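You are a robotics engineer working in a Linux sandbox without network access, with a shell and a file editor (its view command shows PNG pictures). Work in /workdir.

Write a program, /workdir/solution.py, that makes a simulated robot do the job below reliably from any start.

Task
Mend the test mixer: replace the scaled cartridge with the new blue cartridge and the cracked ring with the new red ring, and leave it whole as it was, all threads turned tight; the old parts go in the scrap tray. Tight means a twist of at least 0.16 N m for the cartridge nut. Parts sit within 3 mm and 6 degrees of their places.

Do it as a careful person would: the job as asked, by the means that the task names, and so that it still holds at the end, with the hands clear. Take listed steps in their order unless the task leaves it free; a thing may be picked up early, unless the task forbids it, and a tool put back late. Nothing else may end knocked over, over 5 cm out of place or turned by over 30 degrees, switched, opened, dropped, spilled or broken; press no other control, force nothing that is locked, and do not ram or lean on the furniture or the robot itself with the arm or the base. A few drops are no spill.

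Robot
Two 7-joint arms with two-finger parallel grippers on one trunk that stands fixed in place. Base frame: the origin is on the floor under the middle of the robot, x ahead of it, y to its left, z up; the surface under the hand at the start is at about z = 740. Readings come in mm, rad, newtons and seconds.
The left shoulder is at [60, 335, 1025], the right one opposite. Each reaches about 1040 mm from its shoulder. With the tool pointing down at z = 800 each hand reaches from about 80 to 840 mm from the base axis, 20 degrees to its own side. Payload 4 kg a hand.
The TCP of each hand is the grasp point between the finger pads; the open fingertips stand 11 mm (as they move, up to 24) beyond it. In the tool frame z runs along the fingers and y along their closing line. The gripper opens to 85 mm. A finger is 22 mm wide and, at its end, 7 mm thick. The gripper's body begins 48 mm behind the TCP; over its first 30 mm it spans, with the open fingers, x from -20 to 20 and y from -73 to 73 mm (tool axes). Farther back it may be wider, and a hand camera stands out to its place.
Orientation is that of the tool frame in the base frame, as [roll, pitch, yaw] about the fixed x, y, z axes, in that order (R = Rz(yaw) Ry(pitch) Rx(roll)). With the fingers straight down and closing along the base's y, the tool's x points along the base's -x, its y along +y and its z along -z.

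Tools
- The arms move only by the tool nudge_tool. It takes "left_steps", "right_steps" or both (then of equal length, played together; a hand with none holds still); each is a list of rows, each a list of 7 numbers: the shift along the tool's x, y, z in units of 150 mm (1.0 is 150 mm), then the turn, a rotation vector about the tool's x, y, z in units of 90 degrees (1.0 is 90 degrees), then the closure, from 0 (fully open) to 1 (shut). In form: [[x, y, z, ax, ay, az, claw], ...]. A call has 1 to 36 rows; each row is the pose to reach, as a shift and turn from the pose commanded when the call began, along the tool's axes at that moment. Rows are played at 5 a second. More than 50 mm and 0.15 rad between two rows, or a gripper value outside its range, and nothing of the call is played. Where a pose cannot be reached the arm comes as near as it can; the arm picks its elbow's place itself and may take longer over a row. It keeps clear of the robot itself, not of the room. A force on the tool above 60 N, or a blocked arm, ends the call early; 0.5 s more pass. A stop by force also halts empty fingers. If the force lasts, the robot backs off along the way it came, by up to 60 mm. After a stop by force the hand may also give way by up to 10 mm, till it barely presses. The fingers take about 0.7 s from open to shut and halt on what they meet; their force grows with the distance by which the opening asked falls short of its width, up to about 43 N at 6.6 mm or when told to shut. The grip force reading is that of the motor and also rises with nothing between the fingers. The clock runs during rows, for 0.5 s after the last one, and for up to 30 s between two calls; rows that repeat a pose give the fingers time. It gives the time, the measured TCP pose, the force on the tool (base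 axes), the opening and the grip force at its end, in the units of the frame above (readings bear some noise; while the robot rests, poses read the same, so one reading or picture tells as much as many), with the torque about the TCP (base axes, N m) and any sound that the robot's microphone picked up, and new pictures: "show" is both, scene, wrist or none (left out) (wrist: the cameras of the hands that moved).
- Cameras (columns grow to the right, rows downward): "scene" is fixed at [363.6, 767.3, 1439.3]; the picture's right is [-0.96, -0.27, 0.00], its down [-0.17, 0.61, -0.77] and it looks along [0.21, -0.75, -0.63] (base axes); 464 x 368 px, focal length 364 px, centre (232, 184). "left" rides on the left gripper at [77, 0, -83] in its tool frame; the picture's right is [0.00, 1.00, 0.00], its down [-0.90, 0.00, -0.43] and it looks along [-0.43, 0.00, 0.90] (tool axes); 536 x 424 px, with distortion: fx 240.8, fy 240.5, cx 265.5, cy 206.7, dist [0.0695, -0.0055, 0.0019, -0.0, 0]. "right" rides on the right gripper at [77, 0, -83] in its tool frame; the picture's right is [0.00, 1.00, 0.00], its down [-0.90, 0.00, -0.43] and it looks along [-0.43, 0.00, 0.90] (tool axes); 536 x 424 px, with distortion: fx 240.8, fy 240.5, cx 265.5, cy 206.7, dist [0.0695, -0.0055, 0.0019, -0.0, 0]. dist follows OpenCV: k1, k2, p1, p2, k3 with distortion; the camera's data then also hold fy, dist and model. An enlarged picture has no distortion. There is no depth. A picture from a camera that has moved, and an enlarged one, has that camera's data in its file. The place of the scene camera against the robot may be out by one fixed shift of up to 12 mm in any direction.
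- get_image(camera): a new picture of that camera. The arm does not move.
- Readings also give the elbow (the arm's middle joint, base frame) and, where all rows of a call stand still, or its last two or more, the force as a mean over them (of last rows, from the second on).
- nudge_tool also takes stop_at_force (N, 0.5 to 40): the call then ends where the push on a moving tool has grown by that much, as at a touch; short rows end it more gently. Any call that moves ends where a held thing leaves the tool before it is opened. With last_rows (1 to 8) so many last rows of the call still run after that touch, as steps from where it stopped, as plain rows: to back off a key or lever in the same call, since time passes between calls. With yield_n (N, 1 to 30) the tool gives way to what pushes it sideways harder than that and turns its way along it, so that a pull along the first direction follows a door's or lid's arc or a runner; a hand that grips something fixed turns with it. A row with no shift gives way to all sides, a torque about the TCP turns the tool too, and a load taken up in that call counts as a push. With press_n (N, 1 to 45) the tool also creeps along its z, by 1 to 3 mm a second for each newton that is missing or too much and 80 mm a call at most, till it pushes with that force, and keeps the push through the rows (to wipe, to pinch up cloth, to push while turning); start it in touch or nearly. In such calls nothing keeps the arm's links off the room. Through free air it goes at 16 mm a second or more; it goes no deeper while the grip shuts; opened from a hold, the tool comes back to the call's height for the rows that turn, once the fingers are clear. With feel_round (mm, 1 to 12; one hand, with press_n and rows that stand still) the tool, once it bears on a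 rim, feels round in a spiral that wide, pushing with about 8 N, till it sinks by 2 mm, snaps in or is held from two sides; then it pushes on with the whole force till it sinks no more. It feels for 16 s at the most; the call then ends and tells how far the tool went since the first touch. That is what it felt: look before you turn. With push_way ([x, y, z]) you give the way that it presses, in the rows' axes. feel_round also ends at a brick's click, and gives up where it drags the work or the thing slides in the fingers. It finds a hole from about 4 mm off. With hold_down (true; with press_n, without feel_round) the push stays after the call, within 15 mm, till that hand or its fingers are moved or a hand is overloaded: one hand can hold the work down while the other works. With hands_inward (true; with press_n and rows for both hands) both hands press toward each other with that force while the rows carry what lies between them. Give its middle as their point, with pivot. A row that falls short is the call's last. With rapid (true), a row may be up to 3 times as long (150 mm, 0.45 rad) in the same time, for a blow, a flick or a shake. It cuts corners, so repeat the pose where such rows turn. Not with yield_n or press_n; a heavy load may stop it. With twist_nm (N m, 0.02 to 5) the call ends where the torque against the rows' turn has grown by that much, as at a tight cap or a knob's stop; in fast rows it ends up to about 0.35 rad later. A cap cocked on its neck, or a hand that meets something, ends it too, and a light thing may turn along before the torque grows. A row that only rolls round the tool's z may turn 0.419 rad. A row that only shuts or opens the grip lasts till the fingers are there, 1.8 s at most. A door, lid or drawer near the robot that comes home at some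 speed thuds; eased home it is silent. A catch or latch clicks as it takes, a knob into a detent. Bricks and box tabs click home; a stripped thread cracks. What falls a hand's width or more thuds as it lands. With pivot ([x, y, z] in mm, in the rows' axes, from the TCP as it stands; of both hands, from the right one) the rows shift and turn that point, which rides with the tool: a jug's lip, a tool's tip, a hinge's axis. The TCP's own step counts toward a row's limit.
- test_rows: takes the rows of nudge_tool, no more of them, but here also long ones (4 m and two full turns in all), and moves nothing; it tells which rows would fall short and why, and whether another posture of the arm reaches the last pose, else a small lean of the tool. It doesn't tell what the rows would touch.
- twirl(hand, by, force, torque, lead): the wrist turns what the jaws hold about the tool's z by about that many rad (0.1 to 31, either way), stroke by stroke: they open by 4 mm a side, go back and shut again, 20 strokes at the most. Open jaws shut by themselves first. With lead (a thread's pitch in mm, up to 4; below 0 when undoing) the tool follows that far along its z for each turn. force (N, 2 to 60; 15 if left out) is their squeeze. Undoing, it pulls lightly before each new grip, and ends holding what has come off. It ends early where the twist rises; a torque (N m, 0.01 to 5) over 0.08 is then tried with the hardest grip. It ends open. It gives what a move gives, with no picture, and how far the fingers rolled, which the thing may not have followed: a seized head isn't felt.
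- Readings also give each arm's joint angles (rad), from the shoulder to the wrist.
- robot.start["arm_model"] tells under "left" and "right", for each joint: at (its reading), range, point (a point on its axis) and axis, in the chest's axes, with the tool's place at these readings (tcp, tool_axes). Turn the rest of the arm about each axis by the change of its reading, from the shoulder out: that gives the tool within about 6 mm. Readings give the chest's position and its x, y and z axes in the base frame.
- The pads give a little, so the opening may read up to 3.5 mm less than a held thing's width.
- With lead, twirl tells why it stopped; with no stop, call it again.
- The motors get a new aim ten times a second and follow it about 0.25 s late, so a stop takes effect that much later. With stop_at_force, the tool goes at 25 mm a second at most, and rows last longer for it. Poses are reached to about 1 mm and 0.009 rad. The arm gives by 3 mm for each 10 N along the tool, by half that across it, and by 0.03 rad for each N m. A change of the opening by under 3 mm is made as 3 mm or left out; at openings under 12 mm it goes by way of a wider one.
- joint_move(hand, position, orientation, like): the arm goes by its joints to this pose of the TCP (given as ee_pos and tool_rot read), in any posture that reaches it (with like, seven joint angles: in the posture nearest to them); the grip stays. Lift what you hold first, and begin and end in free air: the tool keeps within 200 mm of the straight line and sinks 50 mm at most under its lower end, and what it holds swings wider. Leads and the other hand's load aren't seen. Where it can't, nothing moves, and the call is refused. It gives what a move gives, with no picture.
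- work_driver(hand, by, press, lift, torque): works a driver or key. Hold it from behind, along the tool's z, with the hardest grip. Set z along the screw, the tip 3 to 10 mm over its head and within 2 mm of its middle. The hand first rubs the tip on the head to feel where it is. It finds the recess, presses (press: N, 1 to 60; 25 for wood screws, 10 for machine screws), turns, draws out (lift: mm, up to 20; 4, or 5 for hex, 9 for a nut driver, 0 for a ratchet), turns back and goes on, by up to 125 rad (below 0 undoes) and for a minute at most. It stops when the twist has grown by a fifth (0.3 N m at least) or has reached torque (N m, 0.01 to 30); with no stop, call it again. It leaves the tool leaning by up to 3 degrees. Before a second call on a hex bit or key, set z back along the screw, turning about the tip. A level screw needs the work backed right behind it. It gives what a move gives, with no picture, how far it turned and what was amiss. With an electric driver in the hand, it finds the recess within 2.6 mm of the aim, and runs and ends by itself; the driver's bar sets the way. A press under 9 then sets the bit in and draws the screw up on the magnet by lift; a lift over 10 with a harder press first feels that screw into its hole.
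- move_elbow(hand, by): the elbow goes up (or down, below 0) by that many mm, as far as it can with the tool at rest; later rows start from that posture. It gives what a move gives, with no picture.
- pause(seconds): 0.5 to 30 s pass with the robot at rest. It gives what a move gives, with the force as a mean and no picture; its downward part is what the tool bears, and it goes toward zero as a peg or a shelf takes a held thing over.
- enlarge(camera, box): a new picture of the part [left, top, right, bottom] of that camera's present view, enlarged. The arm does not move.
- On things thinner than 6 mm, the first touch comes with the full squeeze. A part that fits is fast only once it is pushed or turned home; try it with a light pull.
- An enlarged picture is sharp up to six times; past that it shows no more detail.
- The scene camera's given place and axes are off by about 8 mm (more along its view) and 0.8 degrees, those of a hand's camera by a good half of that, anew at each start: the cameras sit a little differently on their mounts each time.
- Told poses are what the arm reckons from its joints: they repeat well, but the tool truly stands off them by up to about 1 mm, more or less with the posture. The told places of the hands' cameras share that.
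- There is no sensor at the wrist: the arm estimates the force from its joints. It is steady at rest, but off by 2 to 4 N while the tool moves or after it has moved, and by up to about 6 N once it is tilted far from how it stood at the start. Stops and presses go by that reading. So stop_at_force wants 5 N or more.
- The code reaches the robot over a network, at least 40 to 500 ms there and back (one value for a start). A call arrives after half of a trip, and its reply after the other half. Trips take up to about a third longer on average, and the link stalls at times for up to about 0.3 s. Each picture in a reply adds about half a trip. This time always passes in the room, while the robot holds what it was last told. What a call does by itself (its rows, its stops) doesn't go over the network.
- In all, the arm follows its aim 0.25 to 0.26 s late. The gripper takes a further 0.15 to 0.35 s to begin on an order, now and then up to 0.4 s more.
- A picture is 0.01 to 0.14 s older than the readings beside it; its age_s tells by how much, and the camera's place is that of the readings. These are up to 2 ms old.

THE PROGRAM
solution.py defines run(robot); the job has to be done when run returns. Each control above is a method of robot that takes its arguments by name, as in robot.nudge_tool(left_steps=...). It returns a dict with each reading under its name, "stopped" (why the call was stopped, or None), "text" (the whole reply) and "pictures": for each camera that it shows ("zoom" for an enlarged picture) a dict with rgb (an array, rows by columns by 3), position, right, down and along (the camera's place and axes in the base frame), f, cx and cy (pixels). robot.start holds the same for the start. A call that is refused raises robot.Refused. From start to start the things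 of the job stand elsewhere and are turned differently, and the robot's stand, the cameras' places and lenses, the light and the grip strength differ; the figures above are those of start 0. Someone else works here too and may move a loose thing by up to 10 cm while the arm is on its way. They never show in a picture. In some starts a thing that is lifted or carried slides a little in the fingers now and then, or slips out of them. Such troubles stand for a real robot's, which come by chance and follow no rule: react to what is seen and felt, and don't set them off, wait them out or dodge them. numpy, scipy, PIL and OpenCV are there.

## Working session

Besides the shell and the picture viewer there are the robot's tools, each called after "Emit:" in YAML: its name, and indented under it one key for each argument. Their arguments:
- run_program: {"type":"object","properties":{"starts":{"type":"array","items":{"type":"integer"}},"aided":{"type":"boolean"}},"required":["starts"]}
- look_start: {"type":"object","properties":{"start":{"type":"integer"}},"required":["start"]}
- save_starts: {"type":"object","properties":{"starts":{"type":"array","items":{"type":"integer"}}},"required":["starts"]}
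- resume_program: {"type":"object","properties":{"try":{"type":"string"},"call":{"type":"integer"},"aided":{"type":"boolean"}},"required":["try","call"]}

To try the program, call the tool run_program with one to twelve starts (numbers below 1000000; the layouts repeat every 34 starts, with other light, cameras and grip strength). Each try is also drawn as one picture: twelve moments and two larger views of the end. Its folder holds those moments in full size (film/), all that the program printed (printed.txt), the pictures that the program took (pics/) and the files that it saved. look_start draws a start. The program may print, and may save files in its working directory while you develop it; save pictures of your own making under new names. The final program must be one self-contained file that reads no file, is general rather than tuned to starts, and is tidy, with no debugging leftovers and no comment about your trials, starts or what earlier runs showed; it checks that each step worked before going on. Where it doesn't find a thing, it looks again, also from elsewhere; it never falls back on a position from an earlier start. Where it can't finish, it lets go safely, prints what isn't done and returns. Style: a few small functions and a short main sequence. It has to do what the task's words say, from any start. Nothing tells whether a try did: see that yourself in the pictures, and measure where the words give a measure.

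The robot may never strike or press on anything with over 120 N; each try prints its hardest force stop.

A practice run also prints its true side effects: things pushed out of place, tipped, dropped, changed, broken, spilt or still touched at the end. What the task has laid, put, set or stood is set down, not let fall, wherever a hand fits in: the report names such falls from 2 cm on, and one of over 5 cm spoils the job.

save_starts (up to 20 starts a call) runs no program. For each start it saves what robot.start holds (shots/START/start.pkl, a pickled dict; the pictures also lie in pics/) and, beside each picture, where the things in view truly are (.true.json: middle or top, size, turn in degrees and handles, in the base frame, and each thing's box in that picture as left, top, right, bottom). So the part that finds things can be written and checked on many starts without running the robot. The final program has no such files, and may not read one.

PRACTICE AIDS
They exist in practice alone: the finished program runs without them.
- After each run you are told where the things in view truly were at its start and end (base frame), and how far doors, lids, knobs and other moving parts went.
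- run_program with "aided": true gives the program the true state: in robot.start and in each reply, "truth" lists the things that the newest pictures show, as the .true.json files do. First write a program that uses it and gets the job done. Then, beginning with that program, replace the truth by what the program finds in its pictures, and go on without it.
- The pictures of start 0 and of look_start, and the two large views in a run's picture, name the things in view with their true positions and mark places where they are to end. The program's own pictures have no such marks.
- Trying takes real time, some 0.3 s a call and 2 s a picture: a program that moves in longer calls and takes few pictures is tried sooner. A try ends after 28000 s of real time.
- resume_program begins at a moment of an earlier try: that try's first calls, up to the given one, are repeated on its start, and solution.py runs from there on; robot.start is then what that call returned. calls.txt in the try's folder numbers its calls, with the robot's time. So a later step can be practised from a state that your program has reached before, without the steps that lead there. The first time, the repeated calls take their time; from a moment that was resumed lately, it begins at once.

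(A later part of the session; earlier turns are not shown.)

```bash
cd /workdir && cat dev/p2_see.py
```

```text
# ---------------------------------------------------------------- pictures

STANDING = (5, 5, 1.5, 0.005, 0.005, 0.05)  # how far a guess may be out, along and about x, y and z
FITTED = (2.5, 2.5, 1.5, 0.003, 0.003, 0)
HELD = (3, 0.6, 4, 0.005, 0.08, 0.03)
ASKEW = (5, 5, 7, 0.16, 0.16, 0.16)


def camera_pose(picture):
    return Pose(np.array(picture["position"], float), np.c_[picture["right"], picture["down"], picture["along"]])


def corrected(camera, error):
    return compose(camera, Pose(error[:3], turn(error[3:])))


def table_gains(rgb):
    """Gains that take a camera's colour cast out, from a picture that mostly shows the green table."""
    height, width = rgb.shape[:2]
    return np.array([95, 120, 98]) / np.median(rgb[height // 7:height * 3 // 5, width // 5:-width // 5], (0, 1))


class View:
    """An enlarged (so undistorted) picture of a hand's camera, with the mount's error taken out."""

    def __init__(self, picture, hand):
        self.rgb = (picture["rgb"] * hand.gains).astype(np.float32)
        self.glare = (picture["rgb"][..., :2] > 240).all(-1).astype(np.float32)
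        self.f, self.centre = picture["f"], np.array([picture["cx"], picture["cy"]])
        self.told = camera_pose(picture)
        self.camera = corrected(self.told, hand.error)
        self.tool, self.width, self.load, self.grip = hand.pose, hand.width, hand.part, hand.grip
        self.fields = {}

    def project(self, points):
        d = (points - self.camera.p) @ self.camera.R
        return d[..., :2] / np.maximum(d[..., 2:], 1.0) * self.f + self.centre

    def sample(self, image, points):
        """An image's values at a table of points; 0 outside the picture."""
        return cv2.remap(image, self.project(points).astype(np.float32), None, cv2.INTER_LINEAR)

    def shows(self, points):
        """Which points lie in the picture, and neither behind the fingers nor behind what they hold."""
        pixels = self.project(points)
        inside = ((pixels > 3) & (pixels < np.array(self.rgb.shape[1::-1]) - 4)).all(-1)
        eye = place(invert(self.tool), self.camera.p)
        rays = place(invert(self.tool), points) - eye
        tip, half = fingertip(self.width), self.width / 2
        for level in np.arange(-12, 13, 3.0):
            along = (level - eye[0]) / np.minimum(rays[..., 0], -1e-6)
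            y, z = np.abs(eye[1] + along * rays[..., 1]), eye[2] + along * rays[..., 2]
            finger = (y > half - 0.7) & (y < half + 12 + np.clip(1.5 * (tip - 15 - z), 0, 60))
            inside &= ~((along < 1.02) & (z < tip + 1) & (finger | (z < -47)))
        if self.load:
            middle = place(self.grip, UP * self.load.height / 2) - eye
            size = np.hypot(self.load.radius, self.load.height / 2)
            miss = np.linalg.norm(np.cross(rays, middle), axis=-1) / np.linalg.norm(rays, axis=-1)
            inside &= (miss > size) | (np.linalg.norm(rays - middle, axis=-1) < size + 15)
        return inside

    def mask(self, colour):
        """1 where the picture has a colour, else 0."""
        r, g, b = cv2.split(np.log(cv2.GaussianBlur(self.rgb, (0, 0), 0.9) + 2))
        r, b = r - g, b - g
        red = (r > 0.42) & (b > -0.45 * r - 0.1)
        blue = (b - r > 0.35) & (b > 0.08)
        brass = (b < np.where(r > 0, -0.42, -0.8)) & ~red  # olive where it mirrors the table
        green = (r < -0.11) & (b < -0.07) & (b - r < 0.3) & (g > 3) & ~brass
        tan = (r - b > 0.2) & (r > 0.04) & ~red
        if colour == "chrome":
            return (~(red | blue | brass | self.speckled())).astype(np.float32)
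        return {"green": green, "red": red, "blue": blue, "brass": brass, "tan": tan}[colour].astype(np.float32)

    def speckled(self):
        """Where edges run all ways, as on the mixer's plate."""
        scale = 0.85 * self.f / (self.camera.p[2] - TABLE)
        field = self.edge_field(0.4 * scale)
        mean = cv2.GaussianBlur(np.dstack([field, np.linalg.norm(field, axis=2)]), (0, 0), 5 * scale)
        return mean[..., 2] - np.linalg.norm(mean[..., :2], axis=2) > 0.35

    def blobs(self, colour, z, least, most):
        """The middles of a colour's patches at the height z whose areas lie in a range (mm²)."""
        _, _, stats, pixels = cv2.connectedComponentsWithStats(self.mask(colour).astype(np.uint8))
        rays = np.c_[(pixels[1:] - self.centre) / self.f, np.ones(len(pixels) - 1)] @ self.camera.R.T
        depth = (z - self.camera.p[2]) / np.minimum(rays[:, 2], -1e-6)
        area = stats[1:, cv2.CC_STAT_AREA] * (depth / self.f) ** 2 / np.linalg.norm(rays, axis=1)
        return (self.camera.p + rays * depth[:, None])[(area > least) & (area < most)]

    def dot_pairs(self, z):
        """The pairs of a red and a blue dot, as on the lever, at the height z."""
        pairs = itertools.product(self.blobs("red", z, 12, 90), self.blobs("blue", z, 12, 90))
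        return [np.array(pair) for pair in pairs if 11 < np.linalg.norm(pair[0] - pair[1]) < 19]

    def edge_field(self, blur):
        """The strength of edges at a blur (pixels), as a vector at twice their normal's angle."""
        blur = round(max(blur, 1.0), 1)
        if blur not in self.fields:
            image = cv2.GaussianBlur(np.sqrt(self.rgb), (0, 0), blur)
            gx, gy = (cv2.Sobel(image, cv2.CV_32F, *axis) * blur / 8 for axis in ((1, 0), (0, 1)))
            xx, xy, yy = (gx * gx).sum(2), (gx * gy).sum(2), (gy * gy).sum(2)
            size = np.sqrt(xx + yy) + 1e-6
            self.fields[blur] = np.dstack([xx - yy, 2 * xy]) / (size * (size + 0.2))[..., None]
        return self.fields[blur]


def visible_edges(view, part, pose):
    """Points on the edges that a part shows in a view, and their tangents, in the part's frame."""
    eye = place(invert(pose), view.camera.p)
    points, tangents = map(np.vstack, zip(*part.strokes(eye)))
    rays = (eye - points) / np.linalg.norm(eye - points, axis=1, keepdims=True)
    hidden = part.hides(points[:, None] + rays[:, None] * np.arange(1.0, 70, 1.5)[:, None]).any(1)
    keep = ~hidden & view.shows(place(pose, points))
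    return points[keep], tangents[keep] / np.linalg.norm(tangents[keep], axis=1, keepdims=True)


def edge_scores(view, part, pose, trials, blur):
    """How well (0 to 1) the edges that a part shows at a pose match a picture, at a row of poses near it."""
    points, tangents = visible_edges(view, part, pose)
    if len(points) < 40:
        return np.zeros(len(trials.p))
    scale = view.f / np.linalg.norm(view.camera.p - place(pose, UP * part.pinch))
    pixels = view.project(place(pose, points))
    along = view.project(place(pose, points + 0.1 * tangents)) - pixels
    double = 2 * np.arctan2(along[:, 0], -along[:, 1])
    weights = 1 / np.maximum(1 - cdist(pixels, pixels) / (2.5 * scale), 0).sum(1)  # edges that coincide count once
    edges = view.sample(view.edge_field(blur * scale), points @ trials.R.swapaxes(-1, -2) + trials.p[:, None])
    return (edges[..., 0] * np.cos(double) + edges[..., 1] * np.sin(double)) @ weights / weights.sum()


def match(view, part, guess, spread, axes=np.eye(3), coarse=1.0):
    """The best score of a part near a guess, and its pose there; 0 unless its colour or a glare shows too.

    spread: how far the guess may be out along and about the given axes. The search draws poses
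    at random, and narrows down on the best of them while the picture gets sharper from a coarse blur.
    """
    pivot, spread = UP * part.pinch, np.array(spread, float) + 1e-6
    dice, mean, scatter = np.random.default_rng(0), np.zeros(6), np.eye(6)

    def poses(draws):
        R = turn((draws * spread)[..., 3:] @ axes.T) @ guess.R
        return Pose(place(guess, pivot) + (draws * spread)[..., :3] @ axes.T - R @ pivot, R)

    for step, blur in enumerate((coarse, 0.7 * coarse, 0.55 * coarse, 0.55, 0.4, 0.4, 0.4, 0.28, 0.28, *[0.2] * 4)):
        draws = dice.multivariate_normal(mean, scatter, 2500 if step < 2 else 500)
        scores = edge_scores(view, part, poses(mean), poses(draws), blur)
        best = np.argsort(0.002 * (draws ** 2).sum(1) - scores)[:25]
        shift, mean = draws[best] - mean, np.average(draws[best], 0, np.arange(25, 0, -1) ** 2)
        scatter = 0.8 * np.cov(draws[best].T) + 0.15 * shift.T @ shift / 25 + 0.1 * scatter
    patch = place(poses(mean), part.patch)
    coloured = view.sample(np.maximum(view.mask(part.colour), view.glare), patch[None])[0][view.shows(patch)]
    return scores[best[0]] * (coloured.sum() >= 0.35 * len(coloured)), poses(mean)


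def recognise(view, part, guesses, spread=STANDING, axes=np.eye(3)):
    """A part's best score and pose near some guesses; that it is askew is believed only if it matches much better."""
    matches = [(0.0, None)]
    for guess in guesses:
        score, pose = match(view, part, guess, ASKEW, axes, coarse=1.6)
        doubt = 0.06 + 0.15 * np.linalg.norm(pose.R[:, 2] - guess.R[:, 2])
        matches += [match(view, part, guess, spread, axes), (score - doubt, pose)]
    return max(matches, key=lambda option: option[0])


def likely_poses(view, part, spots):
    """Where among some spots a part most likely rests: the best few poses at each of the best few places."""
    tiles, places = np.round(spots[:, :2] / 60), []
    for tile in np.unique(tiles, axis=0):
        group, options = spots[(tiles == tile).all(1)], []
        for R in part.attitudes():
            trials = part.resting(group, R)
            scores = edge_scores(view, part, part.resting(group.mean(0), R), trials, 2.0)
            options.append((scores.max(), Pose(trials.p[scores.argmax()], R)))
        places.append(sorted(options, key=lambda option: -option[0])[:3])
    places.sort(key=lambda options: -options[0][0])
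    return [[pose for _, pose in options] for options in places[:4] if options[0][0] > 0.6 * places[0][0][0]]
```

```bash
cd /workdir && cat dev/p3_hand.py dev/p4_bench.py
```

```text
# ---------------------------------------------------------------- the hands

WRIST, UPPER_ARM, FOREARM, REACH = 309.5, 420.0, 315.0, 726.0
FULL_WIDTH = 85.0
SIGHT_LINE = np.vstack([np.linspace([30, y, -25], [70, y, -70], 4) for y in (-8, 8)])  # from the camera to the fingers


def hand_points(width):
    """Points on the hand's outside at an opening, in the tool frame."""
    half, tip = width / 2, fingertip(width)
    side = np.vstack([lattice([-11, -4, 4, 11], [half, half + 7], [tip]),
                      lattice([-11, 0, 11], [half + 14], [tip - 15]),
                      lattice([-20, 0, 20], [half + 10, half + 22, half + 34], [tip - 40]),
                      lattice([-22, 0, 22], [5, 25, 50, 75], [-46]),
                      lattice([-58, -40, -20, 0, 20, 40], [0, 25, 45], [-65, -120, -180]),
                      lattice([60, 80, 100], [0, 26], [-70, -120]),
                      lattice([60, 84], [25, 48], [-106, -180]),
                      lattice([-55, 0, 55], [0, 55], [-240, -WRIST])])
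    return np.vstack([side, side * [1, -1, 1]])


class Hand:
    """One arm with its gripper and camera.

    Its orientations are told by a tilt (a rotation vector from straight down) and a roll (0 with
    the camera toward the shoulder). The last joint lets the roll run from about 0 to a full turn.
    """

    def __init__(self, robot, side):
        self.robot, self.side, self.sign = robot, side, {"right": 1, "left": -1}[side]
        self.shoulder = np.array([60.0, -335.0 * self.sign, 1025.0])
        self.lens = robot.start["pictures"][side]
        self.gains = table_gains(self.lens["rgb"])
        self.error = np.zeros(6)  # of the camera's mount: shift and turn
        self.opening, self.part, self.grip = FULL_WIDTH, None, None  # grip: the held part's pose in the tool frame
        self.heard, self.favoured_roll = "", ROLLS[0]
        self.read(robot.start)
        self.mount = compose(invert(self.pose), camera_pose(self.lens))
        self.home, self.posture = self.posed([330, -430 * self.sign, 1080], np.zeros(3), 0.7), list(self.joints)

    def read(self, reply, asked=None):
        rotation = Rotation.from_euler("xyz", reply[f"{self.side}_tool_rot"])
        self.pose = Pose(np.array(reply[f"{self.side}_ee_pos"], float), rotation.as_matrix())
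        self.width = reply[f"{self.side}_gripper_width"]
        self.joints = reply[f"{self.side}_joint angles"]
        self.stopped = reply["stopped"] or ""
        self.heard += str(reply.get("heard", ""))
        self.aim = self.pose  # the pose that the arm was last told to take, as far as it is known
        if asked and not self.stopped and gap(asked, self.pose)[0] < 2 and gap(asked, self.pose)[1] < 0.02:
            slack = Rotation.from_matrix(self.pose.R @ asked.R.T).as_rotvec()
            self.aim = Pose(asked.p + 0.3 * (self.pose.p - asked.p), turn(0.3 * slack) @ asked.R)

    def posed(self, position, tilt, roll):
        yaw = heading(position - self.shoulder) - self.sign * roll
        return Pose(np.asarray(position, float), turn(tilt) @ yawed(yaw) @ DOWN)

    def angles(self, tool):
        """The tilt and roll of a pose of the tool."""
        axis = np.array([tool.R[1, 2], -tool.R[0, 2], 0.0])
        tilt = axis / max(np.linalg.norm(axis), 1e-9) * (np.pi - slant(tool))
        yaw = heading(turn(-tilt) @ -tool.R[:, 0])
        return tilt, self.sign * (heading(tool.p - self.shoulder) - yaw) % (2 * np.pi)

    def stretch(self, tool):
        """The way from the shoulder to the wrist."""
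        return tool.p - WRIST * tool.R[:, 2] - self.shoulder

    def strain(self, tool):
        """How awkward a pose of the tool is; infinite where the arm can't take it."""
        way = self.stretch(tool)
        length = np.linalg.norm(way)
        tilt, roll = self.angles(tool)
        if way[0] < 180 or not 300 < length <= REACH or not 0.28 < roll < 2 * np.pi - 0.28:
            return np.inf
        bend = np.arccos((length ** 2 + FOREARM ** 2 - UPPER_ARM ** 2) / (2 * length * FOREARM))
        along, _, over = tool.R[:, 2] @ tipped(heading(way), bend - np.arcsin(way[2] / length))  # the forearm's axes
        if along < np.cos(2.0) or over > -0.15:  # the wrist would be bent too far, or flip over
            return np.inf
        return 6 * np.linalg.norm(tilt) + 0.1 * abs(roll - self.favoured_roll) + length / REACH

    def within_reach(self, tool):
        """A pose of the tool, leant toward the shoulder as far as the arm's length asks for."""
        axis = np.cross(tool.p - self.shoulder, UP)
        for _ in range(80):
            if np.linalg.norm(self.stretch(tool)) > REACH:
                tool = Pose(tool.p, turn(0.01 * axis / np.linalg.norm(axis)) @ tool.R)
        return tool

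    def path(self, goal, step):
        """Poses from the tool's own to a goal, rolling the way that the last joint allows."""
        (tilt, roll), (goal_tilt, goal_roll) = self.angles(self.aim), self.angles(goal)
        roll = nearest_angle(roll, np.pi - self.joints[6])
        if gap(self.aim, goal)[1] < 0.3:
            goal_roll = nearest_angle(goal_roll, roll)
        elif not 0.25 < goal_roll < 2 * np.pi - 0.25:
            goal_roll = nearest_angle(goal_roll, np.clip(roll, 1, 2 * np.pi - 1))
        start, end = np.r_[self.aim.p, tilt, roll], np.r_[goal.p, goal_tilt, goal_roll]
        for count in itertools.count(max(1, int(np.ceil(np.linalg.norm(goal.p - self.aim.p) / step)))):
            poses = [self.within_reach(self.posed(s[:3], s[3:6], s[6])) for s in np.linspace(start, end, count + 1)[1:]]
            if count > 70 or all(gap(a, b)[1] < 0.13 for a, b in zip([self.aim] + poses, poses)):
                return poses

    def play(self, poses, **options):
        """Play poses as rows; tells whether the call ended early."""
        steps = [compose(invert(self.aim), pose) for pose in poses]
        rows = [[*(step.p / 150).tolist(), *(Rotation.from_matrix(step.R).as_rotvec() / (np.pi / 2)).tolist(),
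                 float(1 - self.opening / FULL_WIDTH)] for step in steps]
        self.read(self.robot.nudge_tool(**{f"{self.side}_steps": rows}, **options), poses[-1])
        if self.part and ("held thing" in self.stopped or self.width < 2 * self.part.radius - 8):
            self.lose()
        return bool(self.stopped)

    def lose(self):
        part, self.part = self.part, None
        part.pose, part.lost = compose(self.pose, self.grip), True
        raise Trouble(f"the {part.name} slipped out of the fingers")

    def follow(self, poses):
        """Play any number of poses; returns how far the tool stays from the last."""
        for first in range(0, len(poses), 22):
            if self.play(poses[first:first + 22] + poses[-1:] * (first + 22 >= len(poses))):
                raise Trouble(f"the {self.side} arm was stopped: {self.stopped}")
        return gap(self.pose, poses[-1])[0]

    def glide(self, goal, step=40.0):
        """Go to a pose through free air; an arm that doesn't get there goes back."""
        start = self.aim
        if self.follow(self.path(goal, step)) > 5 and self.follow(self.path(goal, step)) > 12:
            self.follow(self.path(start, step))
            raise Trouble(f"the {self.side} arm fell short")

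    def unwind(self):
        """Go home in the arm's first posture, which a wrist that has flipped over does not find by itself."""
        self.follow(self.path(lifted(self.aim, max(0, self.home.p[2] - self.pose.p[2])), 40))
        position, orientation = self.home.p.tolist(), Rotation.from_matrix(self.home.R).as_euler("xyz").tolist()
        with contextlib.suppress(self.robot.Refused):
            reply = self.robot.joint_move(hand=self.side, position=position, orientation=orientation, like=self.posture)
            self.read(reply)

    def settle(self, goal):
        """Go to a pose nearby as exactly as the arm can."""
        for _ in range(2):
            shift, angle = gap(self.pose, goal)
            if shift > 0.8 or angle > 0.008:
                self.glide(goal, 15)

    def feel(self, goal, force=7.0):
        """Go slowly to a pose nearby; tells whether a touch ended the move."""
        return self.play(self.path(goal, max(2.5, gap(self.pose, goal)[0] / 30)), stop_at_force=force)

    def press(self, force, **options):
        """Push straight down with a force."""
        if not self.play([self.aim] * 6, press_n=force, push_way=(self.pose.R.T @ -UP).tolist(), **options):
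            self.play([lifted(self.aim, 0.65 * force)])  # the arm's aim has crept down by that much

    def set_opening(self, width):
        self.opening = min(width, FULL_WIDTH)
        self.play([self.aim] * 2)

    def roll_to(self, last_joint):
        """Turn about the tool's z till the last joint stands at an angle; returns by how much."""
        by = self.sign * (self.joints[6] - last_joint)
        for _ in range(2):
            turns = np.linspace(0, by / 2, int(abs(by) / 0.76) + 2)[1:]
            if self.play([Pose(self.aim.p, self.aim.R @ yawed(angle)) for angle in turns]):
                raise Trouble(f"the {self.side} hand was stopped: {self.stopped}")
        return by

    def twirl(self, **options):
        """Turn what the jaws hold; returns how far the fingers rolled."""
        reply = self.robot.twirl(hand=self.side, **options)
        self.read(reply)
        return reply["fingers rolled"]

    def look(self, point=None, radius=0.0):
        """A view of a point and what lies within a radius of it; without one, the camera's whole view."""
        size = np.array(self.lens["rgb"].shape[1::-1], float)
        half, middle = size / 2, size / 2
        if point is not None:
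            d = place(invert(compose(self.pose, self.mount)), point) - self.error[:3]
            flat = d[:2] / max(d[2], 1.0)
            k1, k2 = self.lens.get("dist", (0, 0))[:2]
            bent = flat * (1 + k1 * (flat @ flat) + k2 * (flat @ flat) ** 2)
            half = size / size[1] * np.clip(self.lens["f"] * radius / max(d[2], 1.0), 36, size[1] / 2)
            middle = np.clip(self.lens["f"] * bent + [self.lens["cx"], self.lens["cy"]], half, size - half)
        reply = self.robot.enlarge(camera=self.side, box=[int(x) for x in np.r_[middle - half, middle + half]])
        return View(reply["pictures"]["zoom"], self)


# ---------------------------------------------------------------- the bench

PLAY = 20.0  # by which the fingers open wider than a part
# The angles between the tool and a part's axis at which it is gripped: standing, and tumbled over.
LEANS = (0.0, 0.08, -0.08, 0.16, -0.16, 0.24, -0.24, 0.32, -0.32, 0.4, -0.4)
TUMBLES = np.outer((0.6, 0.75, 0.9, 1.3, np.pi / 2, 1.85, 2.15, 2.35, 2.5, 2.8, 3.1), (1, -1)).ravel()
PUSHING = [tipped(a, tilt) @ yawed(roll) @ DOWN  # the tool's axes for a push
           for a, tilt, roll in lattice(np.arange(12) * np.pi / 6, (0.1, 0.45, 0.8, 0.95), (0, np.pi / 2, np.pi))]
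Plan = namedtuple("Plan", "hand grip start end")
CELL, CORNER, CELLS = 2.5, np.array([100.0, -800.0]), (420, 640)  # the map of the table


def tool_for(pose, grip):
    return compose(pose, invert(grip))


def alike(a, b):
    """Whether two poses of the tool put the fingers in about the same places."""
    return gap(a, b)[0] < 8 and np.abs(np.diag(a.R.T @ b.R)).min() > 0.97


def cells(points):
    """The map's row and column for some points."""
    return np.clip(np.round((points[..., :2] - CORNER) / CELL), 0, np.array(CELLS) - 1).astype(np.int32)


def distance_to(mask):
    return np.minimum(cv2.distanceTransform((~mask).astype(np.uint8), cv2.DIST_L2, 5), 1000) * CELL


def widened(heights, by):
    size = 2 * round(by / CELL) + 1
    return cv2.dilate(heights, cv2.getStructuringElement(cv2.MORPH_ELLIPSE, (size, size)))


def height_map(solids):
    heights = np.zeros(CELLS, np.float32)
    for solid in sorted(solids, key=lambda points: points[:, 2].max()):
        cv2.fillConvexPoly(heights, cv2.convexHull(cells(solid)[:, ::-1].copy()), solid[:, 2].max())
    return heights


def depth_in(heights, points):
    """How far the deepest of some points lies under a map of heights."""
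    return (heights[tuple(cells(points).T)] - points[:, 2]).max()


class Bench:
    """What is known of the table and the things on it, and the ways of the hands between them."""

    def __init__(self, robot):
        self.hands = [Hand(robot, "right"), Hand(robot, "left")]
        self.body, self.tray, self.nut, self.shroud, self.lever = Body(), Tray(), nut(), shroud(), Lever()
        self.old_cartridge, self.old_ring = cartridge("scaled cartridge", "tan"), ring("cracked ring", "brass")
        self.new_cartridge, self.new_ring = cartridge("blue cartridge", "blue"), ring("red ring", "red")
        self.things = [self.body, self.old_cartridge, self.new_cartridge, self.nut, self.old_ring, self.new_ring,
                       self.shroud, self.lever, self.tray]
        self.grid = lattice(np.arange(CELLS[0]), np.arange(CELLS[1]), [0]).reshape(*CELLS, 3) * CELL + [*CORNER, TABLE]
        self.seen, self.bare = np.zeros(CELLS, bool), np.zeros(CELLS, bool)
        self.ground = np.full(CELLS, TABLE, np.float32)
        self.blocked = []  # poses of the tool that the fingers did not get down to

    def set_mixer(self, lever):
        """Place the whole mixer by its lever's pose."""
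        self.body.pose = lifted(lever, -self.lever.seat)
        for part in (self.old_cartridge, self.nut, self.old_ring, self.shroud, self.lever):
            part.pose = self.seat_of(part)

    def seat_of(self, part):
        return lifted(self.body.pose, part.seat)

    def sunk(self, thing, pose):
        """How far a thing at a pose would lie under its seat or in the table."""
        if self.on_mixer(pose):
            return self.seat_of(thing).p[2] - pose.p[2]
        return TABLE - lowest(pose, thing.solids[0])

    def note(self, thing, pose):
        """Take a thing to be where it was seen, but no lower than it can be."""
        thing.pose, thing.lost = lifted(pose, max(self.sunk(thing, pose), 0)), False

    def lodgings(self, part):
        """Poses in which a part that has fallen on the mixer may lie there: in its fit, or cocked in the mouth."""
        mouth, attitudes = self.body.pose.p + UP * part.mouth, [tipped(a, 0.75) for a in np.arange(6) * np.pi / 3]
        cocked = [Pose(mouth - 12 * R[:, 2] * [1, 1, 0], R) for R in attitudes]
        return [lifted(self.body.pose, z) for z in np.linspace(part.seat, part.mouth, 3)] + cocked

    def chart(self, view):
        """Note where the table is bare. What hides a large part of it, as the card does, counts as a steep ramp."""
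        shown = view.shows(self.grid)
        self.seen |= shown
        self.bare |= shown & (view.sample(view.mask("green"), self.grid) > 0.5)
        hidden = ~self.bare & (self.grid[..., 0] > 400)
        bulky = hidden & self.seen & (distance_to(self.seen & (distance_to(~hidden) > 110)) < 150)
        self.ground = (TABLE + bulky * np.minimum(2 * CELL * np.cumsum(bulky, 0), 280)).astype(np.float32)

    def placed(self, without=()):
        """The things that rest at known places."""
        gone = [*without] + [hand.part for hand in self.hands]
        return [thing for thing in self.things if thing.pose and not thing.lost and thing not in gone]

    def solids(self, without=()):
        return [place(thing.pose, solid) for thing in self.placed(without) for solid in thing.solids]

    def heights(self, without=(), under=np.inf):
        """A map of how high things stand on the table; pieces that begin above a height are left out."""
        solids = [solid for solid in self.solids(without) if solid[:, 2].min() < under]
        return np.max([self.ground, self.floors()[..., 2], height_map(solids)], 0).astype(np.float32)

    def floors(self):
        """The map's points on what a part can come to rest on: the table, the mixer's plate and the tray."""
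        floors = height_map(place(thing.pose, thing.floor) for thing in (self.body, self.tray) if thing.pose)
        return np.dstack([self.grid[..., :2], np.maximum(floors, TABLE)])

    def on_mixer(self, pose):
        x, y, z = place(pose, 15 * UP) - self.body.pose.p
        return np.hypot(x, y) < 30 and z > -15

    def on_thread(self, part, pose):
        """Whether a pose is the nut's on its thread, and not just cocked over it."""
        return part is self.nut and self.on_mixer(pose) and (slant(pose) < 0.1 or self.sunk(part, pose) > -4)

    def in_tray(self, part):
        return (np.abs(place(compose(invert(self.tray.pose), part.pose), part.middle)) < [55, 50, 35]).all()

    def rise(self, part, pose):
        """How far a part goes straight up from a pose before it is free."""
        return part.clear - part.seat if self.on_mixer(pose) else 40.0

    def stances(self, hand, part, grips, spots, slack=1.5):
        """For each grip, the best way to hold a part at one of some poses: its cost, and that pose."""
        fitted = [thing for thing in self.placed(without=[self.body]) if self.on_mixer(thing.pose)]
        heights = self.heights(without=[part, *fitted] if self.on_mixer(spots[0]) else [part])
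        margins = [(widened(heights, margin), price) for margin, price in ((2, np.inf), (8, 3), (16, 1), (28, 0.3))]
        rise = self.rise(part, spots[0])
        for grip in grips:
            best = np.inf, None
            span = part.span(grip)
            points = np.vstack([hand_points(span), hand_points(min(span + PLAY, FULL_WIDTH)), SIGHT_LINE])
            for spot in spots:
                tool = tool_for(spot, grip)
                cost = (hand.strain(tool) + hand.strain(lifted(tool, rise))) / 2
                if cost < best[0] and not any(alike(tool, other) for other in self.blocked):
                    cost += sum(price for margin, price in margins if depth_in(margin, place(tool, points)) > slack)
                    best = min(best, (cost, spot), key=lambda option: option[0])
            yield best

    def plan(self, part, goals, hands=None):
        """The best hand and grip to take a part to one of some poses, and the tool's pose at both ends; or None."""
        roofs = -widened(-self.heights(without=[part]), 5)
        if depth_in(roofs, place(part.pose, np.vstack(part.solids))) > Body.SPOUT - 10 and not self.on_mixer(part.pose):
            return None
        screwing = self.on_thread(part, part.pose) or self.on_thread(part, goals[0])
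        grips = list(part.grips(TUMBLES if slant(part.pose) > 0.5 else [0.0] if screwing else LEANS))
        options = [(np.inf, None)]
        for hand in hands or self.hands:
            starts = self.stances(hand, part, grips, part.turns(part.pose))
            holds = [(cost, grip, start) for grip, (cost, start) in zip(grips, starts) if start]
            ends = self.stances(hand, part, [grip for _, grip, _ in holds], goals)
            for (first, grip, start), (last, end) in zip(holds, ends):
                if end:
                    plan = Plan(hand, grip, tool_for(start, grip), tool_for(end, grip))
                    options.append((first + last + 0.1 * part.span(grip), plan))
        return min(options, key=lambda option: option[0])[1]

    def pushes(self, part):
        """The level strokes of shut fingers that push a part: their cost, the hand, and the tool at both ends."""
        roof, fingers = TABLE + Body.SPOUT - 4, hand_points(0)
        whole, low = self.heights([part]), self.heights([part], under=roof)
        middle, outline = place(part.pose, part.middle), place(part.pose, part.solids[0])
        gangway, room = distance_to(low > middle[2] - 3), distance_to(whole > TABLE + 25)
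        whole, low = widened(whole, 3), widened(low, 3)
        for angle, length in itertools.product(np.arange(16) * np.pi / 8, (40, 55, 70, 90)):
            way = yawed(angle)[:, 0]
            stroke, end = np.linspace(0, length, 8)[:, None] * way, middle + (length - 15) * way
            if gangway[tuple(cells(middle + stroke[2:]).T)].min() < part.radius - 4:
                continue
            cost = 0.1 * max(end[0] - 650, 0) - 0.5 * min(room[tuple(cells(end))], 110)
            for R in PUSHING:
                start = Pose(middle + way * (((outline - middle) @ way).min() - 16) - fingertip(0) * R[:, 2], R)
                start = lifted(start, depth_in(low, np.vstack(place(start, fingers) + stroke[:, None])) + 2.5)
                swept, stop = place(start, fingers) + stroke[:, None], shifted(start, stroke[-1])
                clear = depth_in(whole, swept[0]) < 0 and depth_in(whole, swept[swept[..., 2] > roof]) < -8
                for hand in self.hands if clear and swept[..., 2].min() < middle[2] + 5 else ():
                    yield cost + hand.strain(lifted(start, 40)) + hand.strain(stop), hand, start, stop

    def travel(self, hand, goal):
        """Go up, across and down to a pose, clear of all things; the other hand makes room first."""
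        for other in self.hands:
            if abs(other.joints[4]) > 2 and not other.part:
                other.unwind()
            if other is not hand and apart(other.pose, other.home) > 30:
                self.cross(other, other.home)
        self.cross(hand, hand.within_reach(goal))

    def cross(self, hand, goal):
        load = [place(hand.grip, solid) for solid in hand.part.solids] if hand.part else []
        points = np.vstack([hand_points(hand.width), SIGHT_LINE, *load])
        heights = np.maximum(widened(self.heights(), 20) + 12, TABLE + 78)
        level = max(tool.p[2] + depth_in(heights, place(tool, points)) for tool in [hand.pose] + hand.path(goal, 12))
        if level > hand.pose.p[2] + 3:
            hand.glide(lifted(hand.aim, level - hand.aim.p[2]))
        if level > goal.p[2] + 3:
            hand.glide(lifted(goal, level - goal.p[2]))
        hand.glide(goal)

    def free_poses(self, hand, part, tilt):
        """Good poses for a part on the bare table: with room round them, near the mixer, and handy for a hand."""
        room = distance_to(~self.bare | (self.heights() > TABLE + 1))[::8, ::8]
        room -= max(np.hypot(*solid[:, :2].T).max() for solid in part.solids)
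        spots = self.grid[::8, ::8][room > 20]
        worth = (np.minimum(room[room > 20], 90) - 0.15 * np.linalg.norm(spots - self.body.pose.p, axis=-1)
                 - 0.5 * np.maximum(np.abs(np.linalg.norm((spots - hand.shoulder)[:, :2], axis=-1) - 500) - 100, 0))
        spots = spots[np.argsort(-worth)[:40:8]]
        if not len(spots):
            raise Trouble(f"there is no room for the {part.name}")
        angles, spins = ((-1.6, -0.8, 0.8, 1.6), 2) if tilt else (np.arange(12) * np.pi / 6, 1)
        return [pose for spot in spots for angle in angles
                for pose in part.turns(part.resting(spot, tipped(heading(hand.shoulder - spot) + angle, tilt)), spins)]
```

```bash
cd /workdir && cat dev/p5_job.py
```

```text
# ---------------------------------------------------------------- finding things

EXPECTED, LIKELY, SURE = 0.42, 0.48, 0.6  # scores: enough where a thing should be, enough elsewhere, beyond doubt
VANTAGES = [(400, -200), (690, -200), (690, 200), (400, 200), (760, 0), (560, -450), (560, 450), (520, 0), (780, -380)]


def look_at(hand, thing, pose, margin=14):
    return hand.look(place(pose, UP * thing.height / 2), np.hypot(thing.radius, thing.height / 2) + margin)


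def sight(hand, thing, guess, spread=STANDING, axes=np.eye(3)):
    """A close look at a thing: its pose near a guess, or None."""
    score, pose = recognise(look_at(hand, thing, guess), thing, [guess], spread, axes)
    return pose if score > EXPECTED else None


def lever_pose(dots):
    R = yawed(heading(dots[1] - dots[0]) - np.pi / 2)
    return Pose(dots.mean(0) - R @ Lever.DOTS.mean(0), R)


def vantage(bench, spot):
    """Bring a hand's camera over a spot of the table; a hand that holds something does so itself."""
    hand = min(bench.hands, key=lambda h: (h.part is None, np.linalg.norm(h.shoulder[:2] - spot)))
    way = spot - hand.shoulder[:2]
    position = np.r_[spot + 30 * way / np.linalg.norm(way), 1060]
    bench.travel(hand, hand.posed(position, np.zeros(3), hand.favoured_roll - 0.3))
    if not hand.part and hand.opening < FULL_WIDTH:
        hand.set_opening(FULL_WIDTH)
    return hand


def find_lever(bench):
    """The rough pose of the lever on the mixer."""
    top = TABLE + Body.SHOULDER + bench.lever.seat + bench.lever.height
    for hand, x in itertools.product(bench.hands * 2, (560, 480)):
        bench.travel(hand, hand.posed([x, -120 * hand.sign, 1130], np.zeros(3), 0.4))
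        for y in (0, -200 * hand.sign):
            for dots in hand.look(np.array([x + 80, y, top]), 150).dot_pairs(top):
                if sight(hand, bench.lever, lever_pose(dots), (3, 3, 10, 0.01, 0.01, 0.1)):
                    return lever_pose(dots)
    raise Trouble("the mixer is not to be seen")


def calibrate(bench, hand):
    """Work out the error of a camera's mount from views of the lever's dots all round; returns the dots."""
    dots, sightings = place(bench.lever.pose, Lever.DOTS), []
    across = np.cross(dots[0] - hand.shoulder, UP)
    for lean, roll, offset in [(0.15, 0.5, (0, 0, 75)), (0.3, 1.7, (30, 45, 110)), (0.15, 3.2, (20, -20, 75)),
                               (0.8, 3.0, (10, 30, 130)), (0.75, 1.6, (20, 0, 135)), (0.7, 0.5, (40, 0, 110))]:
        R = hand.posed(dots[0], lean * across / np.linalg.norm(across), roll).R
        bench.travel(hand, Pose(dots.mean(0) - R @ offset, R))
        view = hand.look(dots.mean(0), 45)
        pairs = [pair for pair in view.dot_pairs(dots[0, 2]) if np.linalg.norm(pair - dots) < 55]
        sightings += [(view, view.project(pair)) for pair in pairs[:1]]
    if len(sightings) < 5:
        raise Trouble(f"the {hand.side} camera does not see the lever's dots")

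    def misses(x):
        result = [x[:6] / [7, 7, 14, 0.007, 0.007, 0.007]]  # a small error is likelier than a large one
        for view, pixels in sightings:
            d = place(invert(corrected(view.told, x[:6])), x[6:].reshape(2, 3))
            result.append((d[:, :2] - (pixels - view.centre) / view.f * d[:, 2:]).ravel())
        return np.concatenate(result)

    solved = least_squares(misses, np.r_[np.zeros(6), dots.ravel()], x_scale="jac", loss="soft_l1", f_scale=0.5)
    if np.median(np.abs(solved.fun)) > 0.5:
        raise Trouble(f"the views of the {hand.side} camera do not agree")
    hand.error = solved.x[:6]
    return solved.x[6:].reshape(2, 3)


def coloured_spots(bench, view, thing):
    """The spots of the table at which a view shows a thing's colour, and no other known thing."""
    spots, size = bench.floors(), 2 * round(thing.radius / CELL) + 1
    mask = view.mask(thing.colour) * (1 - view.mask("green"))
    for solid in bench.solids(without=[thing]):
        cv2.fillConvexPoly(mask, cv2.convexHull(view.project(solid).astype(np.int32)), 0)
    least = 0.2 if thing.colour == "chrome" else 0.35  # much of chrome mirrors the table
    coloured = cv2.blur(view.sample(mask, spots + thing.middle), (size, size)) > least
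    shown = distance_to(~view.shows(spots + thing.middle)) > min(thing.radius, 25)
    on_table = (np.abs(spots[..., :2] - [575, 0]) < [345, 640]).all(-1) & (distance_to(bench.bare) < 110)
    return spots[coloured & shown & on_table & (distance_to(bench.ground > TABLE) > 15)]


def pick_out(bench, hand, view, thing):
    """Look closer wherever a view shows something like a thing; returns the best score and pose."""
    places = likely_poses(view, thing, coloured_spots(bench, view, thing))
    if thing.lost:  # it may have fallen on the mixer
        places += [bench.lodgings(thing), *likely_poses(view, thing, place(bench.body.pose, bench.body.ledge))[:1]]
    matches = [(0.0, None)]
    for guesses in places:
        close = look_at(hand, thing, guesses[0], 25)
        if thing is bench.lever:
            pairs = close.dot_pairs(place(guesses[0], thing.middle)[2] + thing.height / 2)
            guesses = [lever_pose(dots) for dots in pairs] or [guess for guess in guesses if slant(guess) > 1]
        score, pose = recognise(close, thing, guesses, (3, 3, 1.5, 0.005, 0.005, 0.12))
        if pose:
            in_view = close.shows(place(pose, np.vstack(thing.solids))).mean()
            matches.append((score * min(in_view + 0.2, 1) - 0.02 * max(bench.sunk(thing, pose) - 3, 0), pose))
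    return max(matches, key=lambda option: option[0])


def search(bench, thing):
    """Look for a thing from above, first where it was last, then from all over the table."""
    last, best = (thing.pose or bench.body.pose).p[:2], (LIKELY, None)
    for spot in [last] + sorted(np.array(VANTAGES, float), key=lambda spot: np.linalg.norm(spot - last)):
        hand = vantage(bench, np.clip(spot, [330, -600], [790, 600]))
        best = max(best, pick_out(bench, hand, hand.look(), thing), key=lambda option: option[0])
        if best[0] > SURE:
            break
    if not best[1]:
        raise Trouble(f"the {thing.name} is not to be seen")
    bench.note(thing, best[1])


def survey(bench):
    """Find the mixer, set the cameras right, map the table, and find the tray and the new parts."""
    bench.set_mixer(find_lever(bench))
    bench.set_mixer(lever_pose(np.mean([calibrate(bench, hand) for hand in bench.hands], 0)))
    wanted = [bench.tray, bench.new_cartridge, bench.new_ring]
    for spot in np.array(VANTAGES[3::-1], float):
        hand = vantage(bench, spot)
        view = hand.look()
        bench.chart(view)
        for thing in list(wanted):
            score, pose = pick_out(bench, hand, view, thing)
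            if score > SURE:
                bench.note(thing, pose)
                wanted.remove(thing)
    for thing in wanted:
        search(bench, thing)


# ---------------------------------------------------------------- handling parts

def reach_for(bench, part, goals, hands):
    """Bring the open fingers round a part, wherever it turns out to be; returns the plan that they follow."""
    for _ in range(4):
        plan = bench.plan(part, goals, hands)
        if not plan:
            raise Trouble(f"no hand can take the {part.name} where it has to go")
        hand, expected = plan.hand, part.pose
        hand.opening = min(part.span(plan.grip) + PLAY, FULL_WIDTH)
        bench.travel(hand, lifted(plan.start, max(part.height + 25, 70) - part.tips))
        seen = sight(hand, part, expected)
        if not seen:
            part.lost = True
            search(bench, part)
            continue
        bench.note(part, seen)
        if gap(part.pose, expected)[0] > 6 or seen.R[:, 2] @ expected.R[:, 2] < np.cos(0.08):
            continue
        tool = Pose(plan.start.p + place(part.pose, part.middle) - place(expected, part.middle), plan.start.R)
        hand.settle(lifted(tool, min(part.height - part.tips + 6, 40)))
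        if not hand.feel(tool) or gap(hand.pose, tool)[0] < 3:
            bench.blocked.clear()
            return plan
        bench.blocked.append(tool)
    raise Trouble(f"the fingers do not get round the {part.name}")


def unscrew(hand, nut, axis):
    """Undo the gripped nut, stroke by stroke, till a light pull brings it up."""
    start, turned = np.r_[axis[:2], hand.aim.p[2]], 0.0
    while turned < 2 * THREAD:
        turned -= hand.roll_to(2.8 * hand.sign)
        before = hand.pose.p[2]
        if turned > THREAD and not hand.feel(lifted(hand.aim, 16), 12) and hand.pose.p[2] > before + 8:
            return
        hand.set_opening(2 * nut.radius + 9)
        hand.glide(Pose(start + UP * min(PITCH * turned / (2 * np.pi), 5), hand.aim.R))
        hand.roll_to(-2.8 * hand.sign)
        hand.set_opening(0)
    raise Trouble("the cartridge nut does not come off")


def take(bench, part, goals, hands=None):
    """Grip a part so that it can go to one of some poses, and lift it free; returns the hand."""
    hand, planned, _, _ = reach_for(bench, part, goals, hands)
    hand.set_opening(0)
    if not -3.5 < hand.width - part.span(planned) < 1.3:
        raise Trouble(f"the fingers missed the {part.name}, or caught more")
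    grip = min(part.turns(compose(invert(hand.pose), part.pose), 360), key=lambda option: gap(option, planned)[1])
    centre = UP * part.height / 2  # which the pads bring between them, as they square the part up
    squared = turn(np.cross(grip.R[:, 2], planned.R[:, 2])) @ grip.R
    free = hand.aim.p[2] + bench.rise(part, part.pose)
    if bench.on_thread(part, part.pose):
        unscrew(hand, part, bench.body.pose.p)
    hand.part, hand.grip = part, Pose(place(grip, centre) * [1, 0, 1] - squared @ centre, squared)
    hand.glide(lifted(hand.aim, free - hand.aim.p[2]), 8)
    return hand


def bring_over(bench, hand, goals, height):
    """Carry the held part to a height over one of some poses, and see how it sits in the fingers.

    Returns that pose, and whether the part showed; hand.grip is brought up to date.
    """
    (cost, goal), = bench.stances(hand, hand.part, [hand.grip], goals, slack=6)
    if cost == np.inf:
        raise Trouble(f"the {hand.part.name} can't be brought to its place in this grip")
    bench.travel(hand, lifted(tool_for(goal, hand.grip), height))
    pinch = place(hand.grip, hand.part.middle)
    for swing in (0, 0.3, -0.3, 0.6, -0.6):
        R = turn([0, swing, 0])
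        swung = compose(Pose(pinch - R @ pinch, R), hand.grip)
        seen = sight(hand, hand.part, compose(hand.pose, swung), HELD, hand.pose.R)
        if seen:  # one that has slid up between the pads still counts as reaching down to the fingertips
            short = lowest(seen, np.vstack(hand.part.solids)) - lowest(hand.pose, hand_points(hand.width))
            hand.grip = compose(invert(hand.pose), lifted(seen, -max(short, 0)))
            break
    return goal, bool(seen)


def let_go(bench, hand, part, expected):
    """Open the fingers, draw them up and see that a part is about where it should be; returns its pose as seen."""
    hand.part, part.pose, part.lost = None, expected, True
    hand.set_opening(part.span(hand.grip) + 14)
    hand.glide(lifted(hand.aim, part.height - part.tips + 26), 15)
    seen = sight(hand, part, expected)
    if not seen:
        raise Trouble(f"the {part.name} is not where it was set")
    bench.note(part, seen)
    return seen


def swing_down(hand, pose):
    """Lower the lever, which stands on its handle's tip, letting its hub turn between the pads; returns its pose."""
    tip, pinch = place(pose, Lever.TIP), place(hand.grip, hand.part.middle)
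    start, tilt = hand.aim.R, hand.angles(hand.aim)[0]
    for share in np.linspace(0.18, 0.72, 4):
        swing, R = turn(-share * slant(pose) * pose.R[:, 1]), turn(-share * tilt) @ start
        hub = tip + swing @ (place(pose, hand.part.middle) - tip)
        hand.glide(Pose(hub - R @ pinch, R), 10)
    return hand.part.resting(np.r_[hub[:2], TABLE], yawed(heading(pose.R[:, 0])))


def set_down(bench, hand, goal, leeway=5):
    """Lower the held part till it rests at a pose, give or take a leeway in height, and let go."""
    tool = tool_for(goal, hand.grip)
    for _ in range(3):
        if not hand.feel(lifted(tool, -8)) or hand.pose.p[2] < tool.p[2] + leeway:
            on_tip = hand.part is bench.lever and 0.5 < slant(goal) < 2
            return let_go(bench, hand, hand.part, swing_down(hand, goal) if on_tip else goal)
    bench.bare[np.linalg.norm(bench.grid - goal.p, axis=-1) < 50] = False
    raise Trouble(f"something is in the way under the {hand.part.name}")


def put_down(bench, hand, goals):
    goal, showed = bring_over(bench, hand, goals, 72)
    set_down(bench, hand, goal, 5 if showed else 18)


def move_to_table(bench, part):
    """Set a part on the bare table, as near to upright as one grip can bring it; tells whether a hand got at it."""
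    for tilt in part.TILTS if slant(part.pose) > 0.5 else [0.0]:
        goals = [pose for hand in bench.hands for pose in bench.free_poses(hand, part, tilt)]
        if bench.plan(part, goals):
            put_down(bench, take(bench, part, goals), goals)
            return True
    return False


def push_out(bench, part):
    """Push a part that no hand can take toward open table, and find it again."""
    cost, hand, start, stop = min([(np.inf, None, None, None), *bench.pushes(part)], key=lambda option: option[0])
    if cost < np.inf:
        hand.set_opening(0)
        bench.travel(hand, lifted(start, 40))
        if not hand.feel(start):
            hand.feel(stop, 10)
            hand.glide(start, 15)
    part.lost = True
    search(bench, part)


def lay_aside(bench, part):
    """Stand a part upright on the bare table; a loose one that is in the hands' way goes first."""
    for _ in range(5):
        near = [other for other in bench.placed(without=[part, bench.body, bench.tray])
                if apart(other.pose, part.pose) < 120 and not bench.on_mixer(other.pose) and not bench.in_tray(other)]
        if move_to_table(bench, part):
            if slant(part.pose) < 0.1:
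                return
        elif not any(move_to_table(bench, other) for other in near):
            push_out(bench, part)
    raise Trouble(f"the {part.name} can't be stood on the table")


def take_off(bench, part):
    if bench.on_mixer(part.pose) or slant(part.pose) > 0.1:
        lay_aside(bench, part)


def tray_poses(bench, part):
    """The poses for an old part in the tray, away from the other one."""
    spots = [Pose(place(bench.tray.pose, [x, 0, bench.tray.floor[0, 2]]), np.eye(3)) for x in (-25, 25)]
    other = bench.old_ring if part is bench.old_cartridge else bench.old_cartridge
    if bench.in_tray(other):
        spots = [max(spots, key=lambda spot: apart(spot, other.pose))]
    return [pose for spot in spots for pose in part.turns(spot)]


def scrap(bench, part):
    """Stand an old part in the tray."""
    tray = bench.tray
    if slant(part.pose) > 0.1 or not bench.plan(part, tray_poses(bench, part)):
        lay_aside(bench, part)
    hand = take(bench, part, tray_poses(bench, part))
    for _ in range(3):
        goal, _ = bring_over(bench, hand, tray_poses(bench, part), 60)
        before, contents = tray.pose, [old for old in (bench.old_ring, bench.old_cartridge) if bench.in_tray(old)]
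        seen = sight(hand, tray, before)
        if seen and apart(seen, before) < 8:
            return set_down(bench, hand, goal)
        search(bench, tray)
        for old in contents:
            old.pose = compose(tray.pose, compose(invert(before), old.pose))
    raise Trouble("the scrap tray does not stay in one place")


def push_home(hand, tool):
    """Lower the held part into its fit, feeling for it where it bears on a rim, and push it home."""
    part, hand.heard = hand.part, ""
    entry = part.mouth - part.seat
    if hand.feel(lifted(tool, entry + 3)) and hand.pose.p[2] > tool.p[2] + entry + 6:
        raise Trouble(f"the {part.name} meets something over the mixer")
    hand.settle(lifted(tool, entry + 3))
    hand.feel(lifted(tool, -3), 8)
    if hand.pose.p[2] > tool.p[2] + entry - 3:
        hand.press(max(part.push, 10), feel_round=4)
    if part.push:
        hand.press(part.push)


def press_on_top(hand, part):
    """Press a part that lies on its seat home with the fingertips."""
    hand.set_opening(26)
    tool = Pose(place(part.pose, UP * part.height) - fingertip(26) * hand.aim.R[:, 2], hand.aim.R)
    hand.settle(lifted(tool, 12))
    hand.feel(lifted(tool, -5))
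    hand.press(38)
    hand.play([lifted(hand.aim, 30)])


def tighten(hand, seat):
    """Turn the held nut, which lies on its thread, till a fresh try turns it no further."""
    nut, hand.part = hand.part, None
    nut.pose = compose(hand.pose, hand.grip)
    hand.set_opening(2 * nut.radius + 8)
    level = nut.pose.p[2] + nut.tips + fingertip(2 * nut.radius)
    hand.settle(hand.posed(np.r_[seat.p[:2], level], np.zeros(3), hand.angles(hand.pose)[1]))
    rolls = []
    for _ in range(5):
        rolls.append(hand.twirl(by=28.0, force=25, lead=PITCH, torque=TIGHT))
        if "torque asked" in hand.stopped and rolls[-1] < 0.6:
            break
    if "torque asked" not in hand.stopped or sum(rolls) < 12:
        raise Trouble("the cartridge nut does not screw down tight")


def fit(bench, part, below):
    """Fit a part to the mixer, on top of another, and see that it sits right."""
    take_off(bench, part)
    if not bench.plan(part, part.turns(bench.seat_of(part))):
        lay_aside(bench, part)
    plan = bench.plan(part, part.turns(bench.seat_of(part)))
    if not plan:
        raise Trouble(f"no hand can take the {part.name} to the mixer")
    hand, height = plan.hand, part.clear - part.seat
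    hand.opening = FULL_WIDTH
    bench.travel(hand, lifted(plan.end, height + 25 - part.tips))
    score, base = match(look_at(hand, below, bench.seat_of(below)), below, bench.seat_of(below), FITTED)
    if score < EXPECTED or gap(base, bench.seat_of(below))[0] > 5:
        raise Trouble(f"the {below.name} does not show where it should be")
    take(bench, part, part.turns(bench.seat_of(part)), [hand])
    seats = part.turns(Pose(base.p + UP * (part.seat - below.seat), bench.body.pose.R))
    seat, showed = bring_over(bench, hand, seats, height)
    if not showed:
        raise Trouble(f"the {part.name} does not sit in the fingers as it should")
    hand.settle(lifted(tool_for(seat, hand.grip), height))
    push_home(hand, tool_for(seat, hand.grip))
    if part is bench.nut:
        tighten(hand, seat)
    shift, angle = gap(let_go(bench, hand, part, seat), seat)
    if shift > 3 or slant(part.pose) > 0.07 or (part is bench.lever and angle > 0.08):
        raise Trouble(f"the {part.name} does not sit right")
    if part in (bench.shroud, bench.lever) and "snap" not in hand.heard:
        press_on_top(hand, part)
        if "snap" not in hand.heard:
            raise Trouble(f"the {part.name} does not snap home")


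def check_tray(bench):
    """See that both old parts are still in the tray."""
    for thing in (bench.tray, bench.old_ring, bench.old_cartridge):
        search(bench, thing)
        if thing is not bench.tray and not bench.in_tray(thing):
            scrap(bench, thing)


# ---------------------------------------------------------------- the job

def empty_hands(bench):
    """Let go of a part that sits in its fit, set any other on the table, and open a hand that is shut."""
    for hand in bench.hands:
        part = hand.part
        pose = part and compose(hand.pose, hand.grip)
        if part and bench.on_mixer(pose) and pose.p[2] < bench.body.pose.p[2] + part.mouth:
            let_go(bench, hand, part, pose)
        elif part:
            hand.glide(lifted(hand.aim, bench.rise(part, pose)), 8)
            put_down(bench, hand, [goal for tilt in part.TILTS for goal in bench.free_poses(hand, part, tilt)])
        elif hand.opening == 0:
            hand.set_opening(hand.width + 12)


def start_step(bench, step, *things):
    """Begin a step with empty hands, and with its things found."""
    empty_hands(bench)
    for thing in things:
        if thing.lost:
            search(bench, thing)
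    step(bench, *things)


def withdraw(bench, hand):
    """Leave a hand open and clear; what it still holds is first lowered till it rests."""
    if hand.part:
        hand.feel(lifted(hand.aim, TABLE - hand.aim.p[2]))
        hand.part = None
    hand.set_opening(max(hand.width + 14, hand.opening))
    hand.glide(lifted(hand.aim, max(0, 1020 - hand.pose.p[2])))


def attempt(robot, bench, action, *arguments):
    """Do something, starting over with the hands turned otherwise where it goes wrong; tells whether it got done."""
    for roll in ROLLS * 2:
        for hand in bench.hands:
            hand.favoured_roll = roll
        try:
            action(bench, *arguments)
            return True
        except (Trouble, robot.Refused) as trouble:
            print(f"Trouble: {trouble}.")
    return False


def run(robot):
    bench = Bench(robot)
    steps = [("find everything", survey),
             ("take the lever off", take_off, bench.lever),
             ("take the shroud off", take_off, bench.shroud),
             ("put the cracked ring in the tray", scrap, bench.old_ring),
             ("take the nut off", take_off, bench.nut),
             ("put the scaled cartridge in the tray", scrap, bench.old_cartridge),
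             ("fit the blue cartridge", fit, bench.new_cartridge, bench.body),
             ("screw the nut tight", fit, bench.nut, bench.new_cartridge),
             ("fit the red ring", fit, bench.new_ring, bench.nut),
             ("fit the shroud", fit, bench.shroud, ringed_nut()),
             ("fit the lever", fit, bench.lever, bench.shroud),
             ("see that the old parts are in the tray", check_tray)]
    while steps and attempt(robot, bench, start_step, *steps[0][1:]):
        steps.pop(0)
    attempt(robot, bench, empty_hands)
    for hand in bench.hands:
        attempt(robot, bench, withdraw, hand)
    print("Not done: " + "; ".join(step[0] for step in steps) if steps else "The mixer is mended.")
```

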